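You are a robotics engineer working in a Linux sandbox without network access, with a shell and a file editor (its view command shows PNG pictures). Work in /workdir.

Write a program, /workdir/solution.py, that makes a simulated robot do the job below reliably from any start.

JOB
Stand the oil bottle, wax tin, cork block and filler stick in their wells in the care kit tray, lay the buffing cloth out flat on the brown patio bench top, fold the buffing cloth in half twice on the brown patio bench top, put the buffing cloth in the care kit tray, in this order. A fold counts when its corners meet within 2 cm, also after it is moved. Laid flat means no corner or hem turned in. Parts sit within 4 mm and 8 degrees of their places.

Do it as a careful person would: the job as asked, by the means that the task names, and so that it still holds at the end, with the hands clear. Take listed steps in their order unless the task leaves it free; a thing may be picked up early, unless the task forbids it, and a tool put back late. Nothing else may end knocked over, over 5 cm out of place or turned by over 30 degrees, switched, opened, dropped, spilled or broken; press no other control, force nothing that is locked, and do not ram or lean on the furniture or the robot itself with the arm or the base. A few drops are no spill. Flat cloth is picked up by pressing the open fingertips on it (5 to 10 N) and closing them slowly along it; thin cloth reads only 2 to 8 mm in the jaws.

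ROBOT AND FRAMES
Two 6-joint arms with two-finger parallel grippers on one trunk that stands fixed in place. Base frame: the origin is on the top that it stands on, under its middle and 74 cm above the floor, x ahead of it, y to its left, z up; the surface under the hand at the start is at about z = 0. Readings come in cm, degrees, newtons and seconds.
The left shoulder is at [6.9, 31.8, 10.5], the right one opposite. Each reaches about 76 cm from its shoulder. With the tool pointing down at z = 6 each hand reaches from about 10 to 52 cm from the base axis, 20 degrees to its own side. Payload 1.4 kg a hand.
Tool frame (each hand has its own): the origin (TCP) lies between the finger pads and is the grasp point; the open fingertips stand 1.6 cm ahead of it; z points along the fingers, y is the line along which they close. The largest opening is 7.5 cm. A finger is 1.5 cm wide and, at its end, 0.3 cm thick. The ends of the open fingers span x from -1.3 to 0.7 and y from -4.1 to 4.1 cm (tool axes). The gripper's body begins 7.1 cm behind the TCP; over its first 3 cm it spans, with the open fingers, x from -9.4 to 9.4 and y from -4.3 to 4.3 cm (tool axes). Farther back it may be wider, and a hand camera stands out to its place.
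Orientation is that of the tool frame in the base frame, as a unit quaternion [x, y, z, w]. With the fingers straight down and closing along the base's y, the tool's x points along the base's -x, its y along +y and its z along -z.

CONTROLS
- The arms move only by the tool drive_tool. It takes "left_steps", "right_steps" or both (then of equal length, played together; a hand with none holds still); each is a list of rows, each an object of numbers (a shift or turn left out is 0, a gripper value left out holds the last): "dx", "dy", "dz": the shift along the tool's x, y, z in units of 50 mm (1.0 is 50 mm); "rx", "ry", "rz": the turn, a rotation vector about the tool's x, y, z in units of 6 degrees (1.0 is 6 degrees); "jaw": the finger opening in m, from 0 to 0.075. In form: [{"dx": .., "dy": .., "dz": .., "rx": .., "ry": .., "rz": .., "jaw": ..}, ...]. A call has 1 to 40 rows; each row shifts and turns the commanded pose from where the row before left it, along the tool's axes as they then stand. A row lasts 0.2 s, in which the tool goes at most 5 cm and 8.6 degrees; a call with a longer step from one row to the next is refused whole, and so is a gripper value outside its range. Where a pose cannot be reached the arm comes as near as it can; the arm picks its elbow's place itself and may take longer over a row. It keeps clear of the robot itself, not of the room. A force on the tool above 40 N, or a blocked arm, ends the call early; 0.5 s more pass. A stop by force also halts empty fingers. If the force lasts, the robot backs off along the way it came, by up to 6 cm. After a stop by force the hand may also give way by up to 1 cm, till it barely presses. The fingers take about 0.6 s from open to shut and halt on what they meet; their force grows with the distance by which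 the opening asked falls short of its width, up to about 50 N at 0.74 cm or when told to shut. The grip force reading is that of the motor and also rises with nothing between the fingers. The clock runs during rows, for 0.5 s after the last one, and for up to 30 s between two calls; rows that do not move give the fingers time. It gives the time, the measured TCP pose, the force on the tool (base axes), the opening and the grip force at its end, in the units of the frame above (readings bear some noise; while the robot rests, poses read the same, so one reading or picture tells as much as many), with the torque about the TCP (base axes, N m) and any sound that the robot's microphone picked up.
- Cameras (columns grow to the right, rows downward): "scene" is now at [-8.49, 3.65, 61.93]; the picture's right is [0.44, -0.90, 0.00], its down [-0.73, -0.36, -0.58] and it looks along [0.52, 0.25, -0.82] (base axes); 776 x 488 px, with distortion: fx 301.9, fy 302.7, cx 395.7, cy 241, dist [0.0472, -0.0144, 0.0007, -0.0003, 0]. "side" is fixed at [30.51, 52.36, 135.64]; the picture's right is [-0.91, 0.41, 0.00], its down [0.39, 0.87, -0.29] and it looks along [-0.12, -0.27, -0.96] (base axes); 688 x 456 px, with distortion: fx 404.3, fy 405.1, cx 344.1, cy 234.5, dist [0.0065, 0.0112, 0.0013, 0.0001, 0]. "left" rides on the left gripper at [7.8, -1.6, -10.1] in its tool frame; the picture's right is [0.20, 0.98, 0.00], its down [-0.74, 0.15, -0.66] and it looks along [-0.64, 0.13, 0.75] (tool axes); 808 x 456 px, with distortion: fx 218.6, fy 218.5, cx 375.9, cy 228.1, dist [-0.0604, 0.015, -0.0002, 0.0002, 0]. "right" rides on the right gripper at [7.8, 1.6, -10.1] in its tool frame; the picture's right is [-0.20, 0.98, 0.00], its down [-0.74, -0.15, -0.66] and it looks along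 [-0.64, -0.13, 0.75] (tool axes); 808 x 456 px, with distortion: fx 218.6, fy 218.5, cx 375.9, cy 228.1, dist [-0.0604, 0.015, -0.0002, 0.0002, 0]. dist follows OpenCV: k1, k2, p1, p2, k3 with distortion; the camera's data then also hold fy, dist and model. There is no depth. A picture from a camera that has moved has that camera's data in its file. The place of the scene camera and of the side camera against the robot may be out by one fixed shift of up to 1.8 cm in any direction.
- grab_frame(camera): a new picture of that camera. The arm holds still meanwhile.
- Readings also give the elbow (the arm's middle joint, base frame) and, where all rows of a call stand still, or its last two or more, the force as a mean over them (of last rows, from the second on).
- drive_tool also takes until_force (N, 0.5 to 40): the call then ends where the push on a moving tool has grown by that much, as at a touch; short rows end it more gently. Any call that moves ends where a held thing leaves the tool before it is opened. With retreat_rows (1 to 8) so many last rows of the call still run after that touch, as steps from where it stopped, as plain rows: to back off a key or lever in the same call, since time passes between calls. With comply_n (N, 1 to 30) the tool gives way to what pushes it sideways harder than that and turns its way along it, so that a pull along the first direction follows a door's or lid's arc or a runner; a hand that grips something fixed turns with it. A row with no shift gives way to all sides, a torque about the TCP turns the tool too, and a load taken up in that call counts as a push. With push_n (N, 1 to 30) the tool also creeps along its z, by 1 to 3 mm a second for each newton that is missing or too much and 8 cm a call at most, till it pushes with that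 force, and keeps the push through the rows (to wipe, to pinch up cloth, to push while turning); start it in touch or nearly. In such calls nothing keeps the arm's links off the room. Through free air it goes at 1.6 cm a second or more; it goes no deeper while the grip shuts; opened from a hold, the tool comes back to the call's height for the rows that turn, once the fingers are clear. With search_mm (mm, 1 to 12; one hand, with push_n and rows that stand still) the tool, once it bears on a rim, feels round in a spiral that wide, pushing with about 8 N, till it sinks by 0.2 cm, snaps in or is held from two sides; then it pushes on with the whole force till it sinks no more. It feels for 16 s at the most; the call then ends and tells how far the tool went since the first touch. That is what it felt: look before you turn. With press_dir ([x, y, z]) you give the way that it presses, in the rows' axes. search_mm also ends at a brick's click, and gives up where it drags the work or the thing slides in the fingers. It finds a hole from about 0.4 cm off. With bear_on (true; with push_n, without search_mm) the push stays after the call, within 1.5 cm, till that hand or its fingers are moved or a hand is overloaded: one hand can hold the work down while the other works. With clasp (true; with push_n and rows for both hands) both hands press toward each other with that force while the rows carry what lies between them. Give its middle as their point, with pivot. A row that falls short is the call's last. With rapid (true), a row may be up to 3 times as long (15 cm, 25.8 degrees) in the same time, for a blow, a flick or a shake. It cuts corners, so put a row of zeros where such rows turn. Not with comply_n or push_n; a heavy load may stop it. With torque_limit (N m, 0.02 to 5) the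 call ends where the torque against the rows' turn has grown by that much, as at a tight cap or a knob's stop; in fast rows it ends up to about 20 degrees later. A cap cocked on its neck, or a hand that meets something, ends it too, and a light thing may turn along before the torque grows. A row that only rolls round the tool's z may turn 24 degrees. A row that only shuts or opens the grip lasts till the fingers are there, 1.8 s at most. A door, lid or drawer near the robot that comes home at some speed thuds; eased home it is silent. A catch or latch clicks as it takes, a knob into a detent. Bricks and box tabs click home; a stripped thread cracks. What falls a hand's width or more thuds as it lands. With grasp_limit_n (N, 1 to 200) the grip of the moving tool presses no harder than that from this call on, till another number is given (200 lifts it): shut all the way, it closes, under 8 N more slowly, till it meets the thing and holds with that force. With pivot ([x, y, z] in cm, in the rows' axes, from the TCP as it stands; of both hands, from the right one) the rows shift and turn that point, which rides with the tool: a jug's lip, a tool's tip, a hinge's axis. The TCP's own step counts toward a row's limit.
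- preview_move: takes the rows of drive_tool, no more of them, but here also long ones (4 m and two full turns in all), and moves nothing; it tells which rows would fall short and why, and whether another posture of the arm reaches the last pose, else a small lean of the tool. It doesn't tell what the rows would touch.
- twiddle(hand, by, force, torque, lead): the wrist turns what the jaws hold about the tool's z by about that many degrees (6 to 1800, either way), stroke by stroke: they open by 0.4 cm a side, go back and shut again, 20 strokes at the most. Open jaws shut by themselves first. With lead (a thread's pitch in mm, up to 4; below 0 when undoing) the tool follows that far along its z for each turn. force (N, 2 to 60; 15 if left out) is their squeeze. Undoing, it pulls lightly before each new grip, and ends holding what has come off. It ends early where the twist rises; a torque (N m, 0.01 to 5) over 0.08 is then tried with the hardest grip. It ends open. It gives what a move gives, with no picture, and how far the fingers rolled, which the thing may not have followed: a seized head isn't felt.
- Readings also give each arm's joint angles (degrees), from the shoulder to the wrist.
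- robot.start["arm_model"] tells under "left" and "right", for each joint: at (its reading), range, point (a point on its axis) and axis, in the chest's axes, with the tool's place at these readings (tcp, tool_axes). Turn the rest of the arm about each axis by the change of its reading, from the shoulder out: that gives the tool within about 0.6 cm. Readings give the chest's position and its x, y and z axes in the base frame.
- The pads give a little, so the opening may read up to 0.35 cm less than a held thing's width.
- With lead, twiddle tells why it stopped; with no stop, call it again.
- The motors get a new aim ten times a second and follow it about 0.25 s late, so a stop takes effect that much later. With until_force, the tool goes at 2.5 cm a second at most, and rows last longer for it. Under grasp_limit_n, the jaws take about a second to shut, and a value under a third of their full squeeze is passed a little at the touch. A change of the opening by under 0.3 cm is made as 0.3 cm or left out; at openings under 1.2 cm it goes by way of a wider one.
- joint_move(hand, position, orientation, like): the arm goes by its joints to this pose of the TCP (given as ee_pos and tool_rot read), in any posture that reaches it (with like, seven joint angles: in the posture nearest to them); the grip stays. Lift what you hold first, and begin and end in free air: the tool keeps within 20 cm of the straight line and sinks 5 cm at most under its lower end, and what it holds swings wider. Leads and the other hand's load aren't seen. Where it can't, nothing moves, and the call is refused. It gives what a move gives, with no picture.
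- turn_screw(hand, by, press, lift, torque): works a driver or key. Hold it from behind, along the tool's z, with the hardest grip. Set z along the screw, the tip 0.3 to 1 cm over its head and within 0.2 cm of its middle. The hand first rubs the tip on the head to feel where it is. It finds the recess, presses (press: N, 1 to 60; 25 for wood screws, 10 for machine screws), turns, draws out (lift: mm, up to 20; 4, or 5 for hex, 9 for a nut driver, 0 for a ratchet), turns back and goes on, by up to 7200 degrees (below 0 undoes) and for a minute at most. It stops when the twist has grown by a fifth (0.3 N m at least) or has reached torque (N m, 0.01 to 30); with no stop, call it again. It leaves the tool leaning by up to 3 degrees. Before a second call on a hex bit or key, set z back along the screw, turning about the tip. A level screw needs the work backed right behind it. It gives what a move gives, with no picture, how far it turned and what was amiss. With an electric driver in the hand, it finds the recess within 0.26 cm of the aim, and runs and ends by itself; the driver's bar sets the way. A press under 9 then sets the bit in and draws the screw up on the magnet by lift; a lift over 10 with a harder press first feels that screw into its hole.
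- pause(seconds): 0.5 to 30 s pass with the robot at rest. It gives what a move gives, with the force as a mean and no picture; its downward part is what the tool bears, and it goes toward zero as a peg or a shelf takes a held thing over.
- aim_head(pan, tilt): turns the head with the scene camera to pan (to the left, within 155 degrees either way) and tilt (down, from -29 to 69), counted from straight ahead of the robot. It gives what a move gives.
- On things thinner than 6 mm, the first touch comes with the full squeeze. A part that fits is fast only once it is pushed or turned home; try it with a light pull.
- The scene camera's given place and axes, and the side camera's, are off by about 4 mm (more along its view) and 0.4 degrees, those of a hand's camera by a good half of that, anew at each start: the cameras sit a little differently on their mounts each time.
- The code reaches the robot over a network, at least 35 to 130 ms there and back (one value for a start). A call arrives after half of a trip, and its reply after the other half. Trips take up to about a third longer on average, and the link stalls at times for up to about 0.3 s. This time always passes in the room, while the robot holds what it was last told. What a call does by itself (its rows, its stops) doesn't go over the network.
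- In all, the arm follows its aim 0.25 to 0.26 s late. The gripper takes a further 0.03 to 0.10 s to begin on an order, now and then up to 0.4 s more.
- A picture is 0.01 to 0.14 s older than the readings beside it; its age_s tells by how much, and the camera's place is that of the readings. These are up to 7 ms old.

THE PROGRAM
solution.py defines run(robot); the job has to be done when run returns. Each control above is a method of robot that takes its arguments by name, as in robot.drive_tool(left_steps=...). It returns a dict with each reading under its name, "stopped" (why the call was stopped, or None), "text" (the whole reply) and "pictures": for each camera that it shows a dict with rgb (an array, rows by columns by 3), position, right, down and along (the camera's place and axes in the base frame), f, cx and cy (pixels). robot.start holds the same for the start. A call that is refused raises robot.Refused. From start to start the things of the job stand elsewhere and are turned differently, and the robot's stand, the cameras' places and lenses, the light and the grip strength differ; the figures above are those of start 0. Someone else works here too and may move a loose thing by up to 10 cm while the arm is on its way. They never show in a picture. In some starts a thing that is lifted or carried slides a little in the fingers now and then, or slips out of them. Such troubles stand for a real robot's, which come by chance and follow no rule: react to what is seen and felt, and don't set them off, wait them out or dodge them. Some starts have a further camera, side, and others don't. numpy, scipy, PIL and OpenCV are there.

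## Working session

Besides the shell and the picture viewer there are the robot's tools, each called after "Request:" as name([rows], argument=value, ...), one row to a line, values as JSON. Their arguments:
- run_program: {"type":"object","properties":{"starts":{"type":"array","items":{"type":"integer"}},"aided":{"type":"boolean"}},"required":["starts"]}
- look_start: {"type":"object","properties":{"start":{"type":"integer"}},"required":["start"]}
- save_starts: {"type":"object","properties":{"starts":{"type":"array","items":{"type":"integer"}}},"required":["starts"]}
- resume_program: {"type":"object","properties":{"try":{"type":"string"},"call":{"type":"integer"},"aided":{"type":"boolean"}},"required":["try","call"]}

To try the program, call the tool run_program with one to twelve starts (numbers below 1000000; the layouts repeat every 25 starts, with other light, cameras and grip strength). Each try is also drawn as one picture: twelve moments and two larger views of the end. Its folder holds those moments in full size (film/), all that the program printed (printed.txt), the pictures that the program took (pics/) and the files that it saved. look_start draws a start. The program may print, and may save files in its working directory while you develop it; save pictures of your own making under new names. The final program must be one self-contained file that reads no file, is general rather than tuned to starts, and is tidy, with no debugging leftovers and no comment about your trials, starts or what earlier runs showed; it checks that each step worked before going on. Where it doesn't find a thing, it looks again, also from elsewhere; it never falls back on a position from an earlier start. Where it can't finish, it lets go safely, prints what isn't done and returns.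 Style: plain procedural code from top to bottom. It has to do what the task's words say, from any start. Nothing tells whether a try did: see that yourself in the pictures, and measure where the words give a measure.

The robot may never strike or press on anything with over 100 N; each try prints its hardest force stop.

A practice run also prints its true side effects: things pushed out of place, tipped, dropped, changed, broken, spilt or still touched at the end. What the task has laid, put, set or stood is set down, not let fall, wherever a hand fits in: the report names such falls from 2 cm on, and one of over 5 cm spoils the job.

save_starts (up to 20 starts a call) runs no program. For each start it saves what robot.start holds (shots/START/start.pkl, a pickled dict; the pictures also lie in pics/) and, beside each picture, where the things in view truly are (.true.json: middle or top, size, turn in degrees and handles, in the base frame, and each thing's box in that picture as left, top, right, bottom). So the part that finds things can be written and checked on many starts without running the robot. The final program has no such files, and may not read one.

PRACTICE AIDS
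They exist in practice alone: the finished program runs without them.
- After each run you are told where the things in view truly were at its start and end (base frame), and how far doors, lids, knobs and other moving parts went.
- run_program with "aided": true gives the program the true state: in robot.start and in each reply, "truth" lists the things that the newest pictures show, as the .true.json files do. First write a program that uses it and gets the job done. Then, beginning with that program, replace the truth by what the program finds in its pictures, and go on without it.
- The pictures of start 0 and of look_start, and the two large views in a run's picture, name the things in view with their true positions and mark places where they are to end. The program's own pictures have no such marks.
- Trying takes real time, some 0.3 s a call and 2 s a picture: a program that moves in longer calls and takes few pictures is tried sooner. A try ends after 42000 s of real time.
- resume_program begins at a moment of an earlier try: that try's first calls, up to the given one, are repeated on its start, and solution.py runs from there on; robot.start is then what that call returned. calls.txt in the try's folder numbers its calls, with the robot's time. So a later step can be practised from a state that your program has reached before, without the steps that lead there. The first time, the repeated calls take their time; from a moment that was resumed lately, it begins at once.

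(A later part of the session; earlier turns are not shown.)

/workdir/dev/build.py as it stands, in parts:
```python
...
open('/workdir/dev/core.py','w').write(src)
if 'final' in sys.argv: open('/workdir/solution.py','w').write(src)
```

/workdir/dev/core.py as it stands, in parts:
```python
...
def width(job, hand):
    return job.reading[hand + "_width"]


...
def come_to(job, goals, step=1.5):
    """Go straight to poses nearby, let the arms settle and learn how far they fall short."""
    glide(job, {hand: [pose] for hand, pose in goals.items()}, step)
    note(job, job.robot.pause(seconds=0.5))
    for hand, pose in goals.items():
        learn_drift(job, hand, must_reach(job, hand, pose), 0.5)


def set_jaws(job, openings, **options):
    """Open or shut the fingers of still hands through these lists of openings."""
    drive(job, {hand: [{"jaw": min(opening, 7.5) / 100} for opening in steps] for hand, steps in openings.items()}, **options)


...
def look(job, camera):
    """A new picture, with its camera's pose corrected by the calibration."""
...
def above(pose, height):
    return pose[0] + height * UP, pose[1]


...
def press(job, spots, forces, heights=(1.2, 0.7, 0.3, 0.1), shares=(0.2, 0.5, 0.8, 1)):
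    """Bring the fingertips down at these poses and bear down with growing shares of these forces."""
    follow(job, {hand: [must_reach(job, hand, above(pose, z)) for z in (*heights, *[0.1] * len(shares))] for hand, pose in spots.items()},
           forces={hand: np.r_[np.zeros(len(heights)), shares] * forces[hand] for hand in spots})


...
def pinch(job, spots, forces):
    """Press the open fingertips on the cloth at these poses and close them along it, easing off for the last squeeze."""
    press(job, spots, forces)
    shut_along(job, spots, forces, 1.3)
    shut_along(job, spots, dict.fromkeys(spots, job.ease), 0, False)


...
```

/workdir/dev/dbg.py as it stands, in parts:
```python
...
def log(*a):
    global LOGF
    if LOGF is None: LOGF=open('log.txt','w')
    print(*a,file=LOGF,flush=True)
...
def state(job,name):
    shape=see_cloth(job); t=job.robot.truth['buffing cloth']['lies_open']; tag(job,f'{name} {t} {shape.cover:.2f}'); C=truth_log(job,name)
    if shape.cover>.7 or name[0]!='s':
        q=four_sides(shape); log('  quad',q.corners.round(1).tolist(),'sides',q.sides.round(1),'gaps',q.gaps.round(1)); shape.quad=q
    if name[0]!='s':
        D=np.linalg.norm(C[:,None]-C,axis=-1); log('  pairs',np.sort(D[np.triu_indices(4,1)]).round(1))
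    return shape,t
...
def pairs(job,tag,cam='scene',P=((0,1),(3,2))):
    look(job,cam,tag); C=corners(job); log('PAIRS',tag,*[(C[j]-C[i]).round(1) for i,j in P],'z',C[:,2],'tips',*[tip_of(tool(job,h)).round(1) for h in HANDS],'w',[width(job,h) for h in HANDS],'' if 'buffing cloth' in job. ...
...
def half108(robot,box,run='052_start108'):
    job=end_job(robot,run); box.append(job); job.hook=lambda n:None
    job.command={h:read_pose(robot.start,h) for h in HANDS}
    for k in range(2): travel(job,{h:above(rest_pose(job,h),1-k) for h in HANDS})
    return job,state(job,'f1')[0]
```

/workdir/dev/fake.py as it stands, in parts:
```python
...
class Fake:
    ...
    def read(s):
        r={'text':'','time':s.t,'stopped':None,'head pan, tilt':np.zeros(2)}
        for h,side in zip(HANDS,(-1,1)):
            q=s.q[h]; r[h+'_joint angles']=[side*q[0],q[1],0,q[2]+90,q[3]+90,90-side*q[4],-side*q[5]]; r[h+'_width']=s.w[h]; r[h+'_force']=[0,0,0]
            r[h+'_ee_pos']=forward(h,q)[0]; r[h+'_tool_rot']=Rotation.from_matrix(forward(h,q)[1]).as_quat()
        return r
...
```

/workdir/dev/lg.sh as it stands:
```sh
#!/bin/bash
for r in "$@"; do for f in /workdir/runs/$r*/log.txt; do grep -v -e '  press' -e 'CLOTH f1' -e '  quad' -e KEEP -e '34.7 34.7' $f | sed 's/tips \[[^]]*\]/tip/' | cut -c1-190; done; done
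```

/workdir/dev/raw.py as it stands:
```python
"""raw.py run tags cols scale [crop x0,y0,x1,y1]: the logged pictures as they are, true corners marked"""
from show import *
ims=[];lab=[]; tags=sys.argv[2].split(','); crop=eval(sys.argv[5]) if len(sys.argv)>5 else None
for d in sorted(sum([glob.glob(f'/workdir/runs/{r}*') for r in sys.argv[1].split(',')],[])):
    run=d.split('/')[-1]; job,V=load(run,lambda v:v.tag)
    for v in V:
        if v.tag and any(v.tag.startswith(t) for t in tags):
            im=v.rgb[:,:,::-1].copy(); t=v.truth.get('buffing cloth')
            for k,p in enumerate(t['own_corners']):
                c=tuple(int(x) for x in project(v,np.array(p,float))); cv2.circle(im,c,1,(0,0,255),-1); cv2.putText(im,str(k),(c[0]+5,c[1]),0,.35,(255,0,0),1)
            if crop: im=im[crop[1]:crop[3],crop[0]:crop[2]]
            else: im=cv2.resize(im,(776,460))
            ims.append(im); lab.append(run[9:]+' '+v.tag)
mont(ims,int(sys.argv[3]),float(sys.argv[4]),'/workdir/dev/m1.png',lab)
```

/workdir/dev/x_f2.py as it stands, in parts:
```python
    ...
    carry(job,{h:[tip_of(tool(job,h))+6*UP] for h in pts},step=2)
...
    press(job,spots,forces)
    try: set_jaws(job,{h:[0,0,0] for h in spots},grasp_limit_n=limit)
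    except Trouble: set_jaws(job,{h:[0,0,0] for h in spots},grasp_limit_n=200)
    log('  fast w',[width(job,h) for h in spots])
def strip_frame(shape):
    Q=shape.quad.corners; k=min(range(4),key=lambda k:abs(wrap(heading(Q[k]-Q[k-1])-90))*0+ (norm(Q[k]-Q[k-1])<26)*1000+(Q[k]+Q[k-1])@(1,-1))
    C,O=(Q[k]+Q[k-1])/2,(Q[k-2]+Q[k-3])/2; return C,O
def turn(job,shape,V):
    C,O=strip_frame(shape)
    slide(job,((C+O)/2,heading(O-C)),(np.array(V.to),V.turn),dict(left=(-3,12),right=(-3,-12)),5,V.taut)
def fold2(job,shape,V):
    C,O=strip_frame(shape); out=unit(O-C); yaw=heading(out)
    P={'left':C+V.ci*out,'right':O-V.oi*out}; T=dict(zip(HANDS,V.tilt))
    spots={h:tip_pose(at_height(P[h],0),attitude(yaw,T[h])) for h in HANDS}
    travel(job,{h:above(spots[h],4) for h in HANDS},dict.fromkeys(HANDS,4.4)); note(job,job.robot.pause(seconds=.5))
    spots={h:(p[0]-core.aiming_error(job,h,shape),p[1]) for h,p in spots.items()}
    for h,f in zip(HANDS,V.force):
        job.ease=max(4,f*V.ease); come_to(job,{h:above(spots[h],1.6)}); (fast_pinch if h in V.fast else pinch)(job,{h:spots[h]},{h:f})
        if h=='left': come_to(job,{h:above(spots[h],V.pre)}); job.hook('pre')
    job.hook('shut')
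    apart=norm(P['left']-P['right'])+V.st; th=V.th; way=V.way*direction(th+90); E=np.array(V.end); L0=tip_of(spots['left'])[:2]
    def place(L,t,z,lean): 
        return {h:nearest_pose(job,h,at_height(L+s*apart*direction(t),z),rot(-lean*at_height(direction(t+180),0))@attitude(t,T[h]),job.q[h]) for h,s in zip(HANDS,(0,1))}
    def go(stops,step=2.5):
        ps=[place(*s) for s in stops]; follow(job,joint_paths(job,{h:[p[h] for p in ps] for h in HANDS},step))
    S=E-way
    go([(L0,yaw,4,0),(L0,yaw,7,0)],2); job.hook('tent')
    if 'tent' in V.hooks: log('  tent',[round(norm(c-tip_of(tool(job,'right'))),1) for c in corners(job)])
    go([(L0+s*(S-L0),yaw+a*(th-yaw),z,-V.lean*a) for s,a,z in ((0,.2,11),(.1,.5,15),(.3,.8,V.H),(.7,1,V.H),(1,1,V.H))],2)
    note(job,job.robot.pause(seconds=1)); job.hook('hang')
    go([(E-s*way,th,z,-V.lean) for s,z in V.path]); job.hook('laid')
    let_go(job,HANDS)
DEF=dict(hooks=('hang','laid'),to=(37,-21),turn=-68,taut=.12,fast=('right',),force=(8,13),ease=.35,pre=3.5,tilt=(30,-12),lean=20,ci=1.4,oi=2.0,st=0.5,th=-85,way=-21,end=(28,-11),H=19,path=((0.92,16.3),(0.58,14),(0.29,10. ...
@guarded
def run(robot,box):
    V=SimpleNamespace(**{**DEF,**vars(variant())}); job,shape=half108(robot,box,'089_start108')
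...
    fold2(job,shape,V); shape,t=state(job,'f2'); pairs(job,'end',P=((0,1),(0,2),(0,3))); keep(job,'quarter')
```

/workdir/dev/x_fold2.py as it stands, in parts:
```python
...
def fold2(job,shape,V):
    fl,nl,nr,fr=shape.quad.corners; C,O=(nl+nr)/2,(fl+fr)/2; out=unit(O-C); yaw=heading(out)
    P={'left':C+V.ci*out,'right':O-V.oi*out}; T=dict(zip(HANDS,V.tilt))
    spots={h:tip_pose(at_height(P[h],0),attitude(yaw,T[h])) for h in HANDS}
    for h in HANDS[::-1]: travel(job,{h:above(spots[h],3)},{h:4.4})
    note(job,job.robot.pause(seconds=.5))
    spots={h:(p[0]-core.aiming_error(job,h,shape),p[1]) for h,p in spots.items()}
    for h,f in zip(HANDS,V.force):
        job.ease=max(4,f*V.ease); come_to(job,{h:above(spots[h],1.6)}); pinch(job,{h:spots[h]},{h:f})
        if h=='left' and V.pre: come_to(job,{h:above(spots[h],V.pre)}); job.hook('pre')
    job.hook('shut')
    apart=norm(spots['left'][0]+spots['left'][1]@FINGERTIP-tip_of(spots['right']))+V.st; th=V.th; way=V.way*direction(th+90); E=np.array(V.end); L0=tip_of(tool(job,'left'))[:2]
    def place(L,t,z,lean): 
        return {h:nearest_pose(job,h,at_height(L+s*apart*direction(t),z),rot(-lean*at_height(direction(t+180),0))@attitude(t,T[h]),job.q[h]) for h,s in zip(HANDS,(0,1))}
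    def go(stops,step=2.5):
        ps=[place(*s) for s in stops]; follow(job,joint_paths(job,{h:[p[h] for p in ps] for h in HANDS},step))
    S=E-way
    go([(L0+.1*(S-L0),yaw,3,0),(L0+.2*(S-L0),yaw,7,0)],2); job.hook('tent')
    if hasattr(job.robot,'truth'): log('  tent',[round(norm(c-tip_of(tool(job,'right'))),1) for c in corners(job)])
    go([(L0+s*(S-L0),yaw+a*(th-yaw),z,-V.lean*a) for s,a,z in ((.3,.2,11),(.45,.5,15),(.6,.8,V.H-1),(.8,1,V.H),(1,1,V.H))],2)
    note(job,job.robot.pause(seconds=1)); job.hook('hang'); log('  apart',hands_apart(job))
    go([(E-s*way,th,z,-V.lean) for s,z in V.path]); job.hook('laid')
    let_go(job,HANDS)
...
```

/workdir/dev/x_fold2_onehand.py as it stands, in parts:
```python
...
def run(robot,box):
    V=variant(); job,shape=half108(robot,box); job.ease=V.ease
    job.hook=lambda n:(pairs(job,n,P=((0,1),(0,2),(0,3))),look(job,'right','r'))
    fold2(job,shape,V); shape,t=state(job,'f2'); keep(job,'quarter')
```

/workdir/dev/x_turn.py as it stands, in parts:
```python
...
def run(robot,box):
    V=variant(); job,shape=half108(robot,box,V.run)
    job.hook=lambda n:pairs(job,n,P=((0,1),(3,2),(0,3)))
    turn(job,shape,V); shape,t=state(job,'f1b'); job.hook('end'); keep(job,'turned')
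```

```bash
cd /workdir; dev/lg.sh 091 092 093 094 | grep -v "pairs"; python3 dev/raw.py 091,092,093,094 r 4 0.5
```

```text
VARIANT f=10,pre=3.5
  pinch left [ 33.2 -15.5] yaw -62 tilt 30 off [0.1 0.1 0.2] w 0.52
STOPPED drive_tool stopped in row 2 (right hand): the held thing left the tool; the commanded pose is now the measured one
  pinch right [ 38.2 -26.5] yaw -62 tilt 12 off [-0.4 -0.2  0. ] w 0.43
RESULT w 0.43 0.41 d [14.7 13.3 15.  15.3] gap 1.6
HIGH 0.41 [ 1.7 -0.1  0.4] [ 0.6 -0.6  0.1] [15.2, 14.4, 15.1, 15.1]
VARIANT f=7,pre=5,du=0.4
  pinch left [ 33.6 -15.3] yaw -62 tilt 30 off [ 0.  -0.1  0.2] w 0.32
STOPPED drive_tool stopped in row 6 (right hand): the held thing left the tool; the commanded pose is now the measured one
  pinch right [ 38.6 -26.3] yaw -62 tilt 12 off [-0.5  0.1 -0. ] w 0.46
RESULT w 0.46 0.46 d [14.5 13.6 13.7 14.5] gap 1.7
HIGH 0.46 [ 1.6 -0.2  0.3] [ 0.5 -1.4  0.5] [15.1, 14.5, 14.4, 14.8]
VARIANT f=14,pre=3.5,mode='fast',du=-0.4
  pinch left [ 32.8 -15.6] yaw -62 tilt 30 off [0.2 0.  0.2] w 0.26
  fast w [0.38]
RESULT w 0.38 0.38 d [14.3 13.6 14.8 15.2] gap 1.2
HIGH 0.38 [ 1.5 -0.8  0.4] [ 0.6 -0.6  0.2] [15.5, 14.8, 15.2, 15.3]
VARIANT f=8,pre=3.5,mode='edge',side=1
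  pinch left [ 33.2 -15.4] yaw -62 tilt 30 off [ 0.1 -0.1  0.2] w 0.38
STOPPED drive_tool stopped in row 7 (right hand): the held thing left the tool; the commanded pose is now the measured one
  edge w 0.26
RESULT w 0.26 0.26 d [16.2 15.7 14.6 15.6] gap 1.5
HIGH 0.26 [3.2 0.2 0.6] [ 0.5 -1.3  2.6] [16.0, 14.5, 11.1, 13.1]
```

```bash
cd /workdir
python3 - <<'E'
s=open('dev/x_f2.py').read()
s=s.replace("come_to(job,{h:above(spots[h],1.6)}); pinch(job,{h:spots[h]},{h:f})","come_to(job,{h:above(spots[h],1.6)}); (fast_pinch if h in V.fast else pinch)(job,{h:spots[h]},{h:f})")
s=s.replace("def strip_frame",'''def fast_pinch(job,spots,forces,limit=200):
    press(job,spots,forces)
    try: set_jaws(job,{h:[0,0,0] for h in spots},grasp_limit_n=limit)
    except Trouble: set_jaws(job,{h:[0,0,0] for h in spots},grasp_limit_n=200)
    log('  fast w',[width(job,h) for h in spots])
def strip_frame''')
s=s.replace("force=(8,26),ease=.35,pre=1.0","fast=('right',),force=(8,13),ease=.35,pre=3.5")
s=s.replace("job,shape=half108(robot,box)","job,shape=half108(robot,box,'089_start108')").replace("    turn(job,shape,V); shape,t=state(job,'f1b')\n","")
s=s.replace("job.hook=lambda n:(pairs(job,n,P=((0,1),(0,2),(0,3))),look(job,'right','r'+n),look(job,'left','l'+n))","job.hook=lambda n:n in V.hooks and (pairs(job,n,P=((0,1),(0,2),(0,3))),look(job,'right','r'+n))").replace("DEF=dict(","DEF=dict(hooks=('hang','laid'),")
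s=s.replace("    if hasattr(job.robot,'truth'): log('  tent'","    if 'tent' in V.hooks: log('  tent'").replace("go([(L0,yaw,3,0),(L0,yaw,7,0)],2)","go([(L0,yaw,4,0),(L0,yaw,7,0)],2)")
open('dev/x_f2.py','w').write(s); open('solution.py','w').write(s)
E
echo "pre=3.5" > dev/queue.txt
```

```text
(no output)
```

Request:
resume_program(try="089_start108", call=281, aided=true)

```text
start 108: the program ran to its end; ended at 629 s after 32 calls; force stops 0; side effects: none; picture: runs/095_start108/film.png
truly, at the start (base frame, cm): worktop oil bottle middle [42.6, 29.3, 5.2], turned 31.0 degrees; wax tin middle [42.1, -13.8, 1.9], turned 126.0 degrees; cork block middle [50.9, 5.6, 1.9], turned 99.0 degrees; filler stick middle [49.2, 17.9, 3.4], turned 178.0 degrees; buffing cloth middle [1.6, 58.6, 2.2], its own corners [[14.3, 62.4, 0.4], [2.4, 64.9, 0.1], [-9.1, 63.7, 0.1], [-3.6, 49.6, 0.1]], 21% lying open; brown patio bench top top [22.0, -20.0, 0.0], turned -90.0 degrees; care kit tray top [23.6, 12.0, 0.6], turned -90.0 degrees; care kit tray middle [27.5, 12.0, 1.8], turned 90.0 degrees
truly, at the end (base frame, cm): worktop oil bottle middle [39.5, 3.4, 5.8], turned -77.0 degrees; wax tin middle [39.6, 9.8, 2.5], turned 128.0 degrees; cork block middle [39.6, 17.0, 2.5], turned -90.0 degrees; filler stick middle [39.7, 21.9, 4.0], turned -169.0 degrees; buffing cloth middle [33.5, -16.7, 0.6], its own corners [[42.7, -23.7, 0.1], [39.5, -25.5, 0.2], [43.1, -25.1, 0.8], [43.4, -23.8, 0.1]], 26% lying open; brown patio bench top top [22.0, -20.0, 0.0], turned -90.0 degrees; care kit tray top [23.5, 12.0, 0.6], turned -90.0 degrees; care kit carton middle [-0.5, -66.0, 5.5], turned 96.0 degrees
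```

```bash
cd /workdir; dev/lg.sh 095; python3 dev/raw.py 095 r,f2 3 0.7
```

```text
VARIANT pre=3.5
  pairs [ 0.8  1.3 34.7 34.8 35.  35.1]
aim left [0.06 1.83 0.11] [ 0.09 -0.94 -0.15] 24 0.3
aim right [ 1.34  0.55 -0.03] [ 0.06 -0.24 -0.72] 48 0.4
  pinch left [ 33.1 -15.9] yaw -63 tilt 30 off [-0.1 -0.1  0.2] w 0.41
  fast w [0.41]
PAIRS hang [ 1.  -0.9  1.8] [ 2.  -0.8  0.9] [ 1.  -0.2  0.3] z [3.4 5.2 4.3 3.7] tip [ 49.6 -22.1  19.1] w [0.26, 0.41] 
PAIRS laid [-3.3 -1.8  0.1] [ 0.6 -1.4  0.6] [ 0.6 -0.1  0. ] z [0.1 0.2 0.7 0.1] tip [ 29.  -24.1   5.7] w [0.26, 0.38] 
CLOTH f2  [[42.7, -23.7, 0.1], [39.5, -25.5, 0.2], [43.1, -25.1, 0.8], [43.4, -23.8, 0.1]] 0.26 t 628.2 calls 31
  pairs [0.7 1.5 1.6 3.7 3.7 4.3]
PAIRS end [-3.2 -1.8  0.1] [ 0.4 -1.4  0.7] [ 0.7 -0.1  0. ] z [0.1 0.2 0.8 0.1] tip [ 16.4 -58.5  22.5] w [3.97, 4.0] 
```

View /workdir/dev/m1.png

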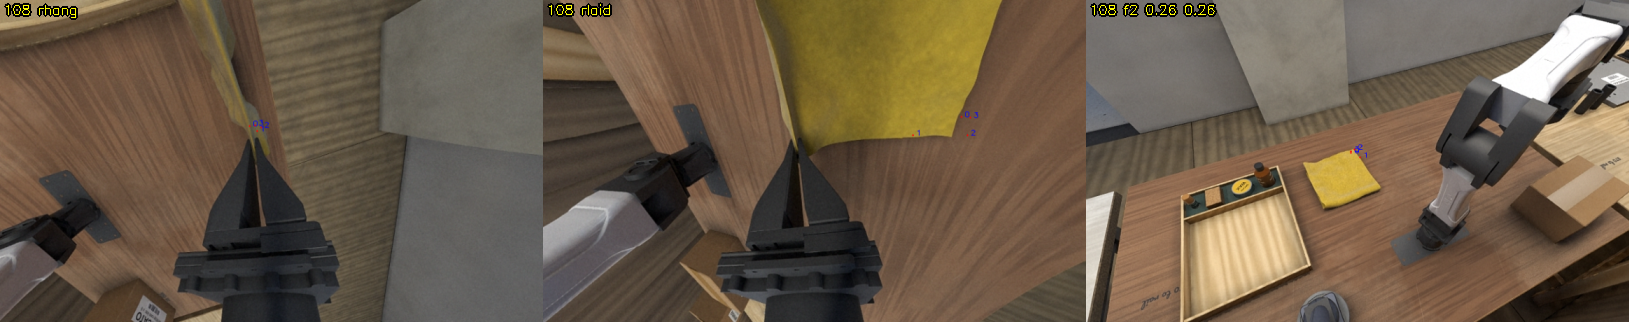

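```bash
cd /workdir; ls; ls dev dev/src; wc -l dev/src/*.py
```

```text
dev
pics
runs
shots
solution.py
start0
dev:
__pycache__
build.py
core.py
data.py
dbg.py
e50.py
e51.py
e52.py
e53.py
e54.py
ed.py
fake.py
kin0.py
lg.sh
lib0.py
list.py
m1.png
m2.png
mont.py
queue.txt
raw.py
show.py
showp.py
src
t1.py
t10.py
t11.pkl
t11.py
t12.py
t13.py
t14.py
t15.py
t16.py
t17.py
t18.py
t19.py
t2.pkl
t2.py
t20.py
t21.py
t22.py
t23.py
t24.py
t25.py
t26.py
t27.py
t28.py
t29.py
t3.py
t30.py
t31.py
t32.py
t33.py
t34.py
t35.py
t36.py
t37.py
t4.py
t40.py
t41.py
t5.py
t50.py
t51.py
t52.py
t6.py
t60.pkl
t60.py
t61.py
t62.pkl
t62.py
t63.py
t64.py
t65.py
t66.py
t67.py
t7.py
t8.py
t9.py
tray0.py
truth.py
vis0.py
x_f2.py
x_fold2.py
x_fold2_onehand.py
x_pin.py
x_turn.py

dev/src:
00_head.py
10_geometry.py
20_hand.py
30_tray.py
40_motion.py
50_looking.py
60_part_sight.py
62_parts.py
64_stand.py
70_cloth.py
72_pinch.py
74_flatten.py
76_fold.py
   65 dev/src/00_head.py
  247 dev/src/10_geometry.py
   83 dev/src/20_hand.py
  157 dev/src/30_tray.py
  257 dev/src/40_motion.py
  114 dev/src/50_looking.py
  172 dev/src/60_part_sight.py
   90 dev/src/62_parts.py
  213 dev/src/64_stand.py
  117 dev/src/70_cloth.py
  150 dev/src/72_pinch.py
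  129 dev/src/74_flatten.py
   61 dev/src/76_fold.py
 1855 total
```

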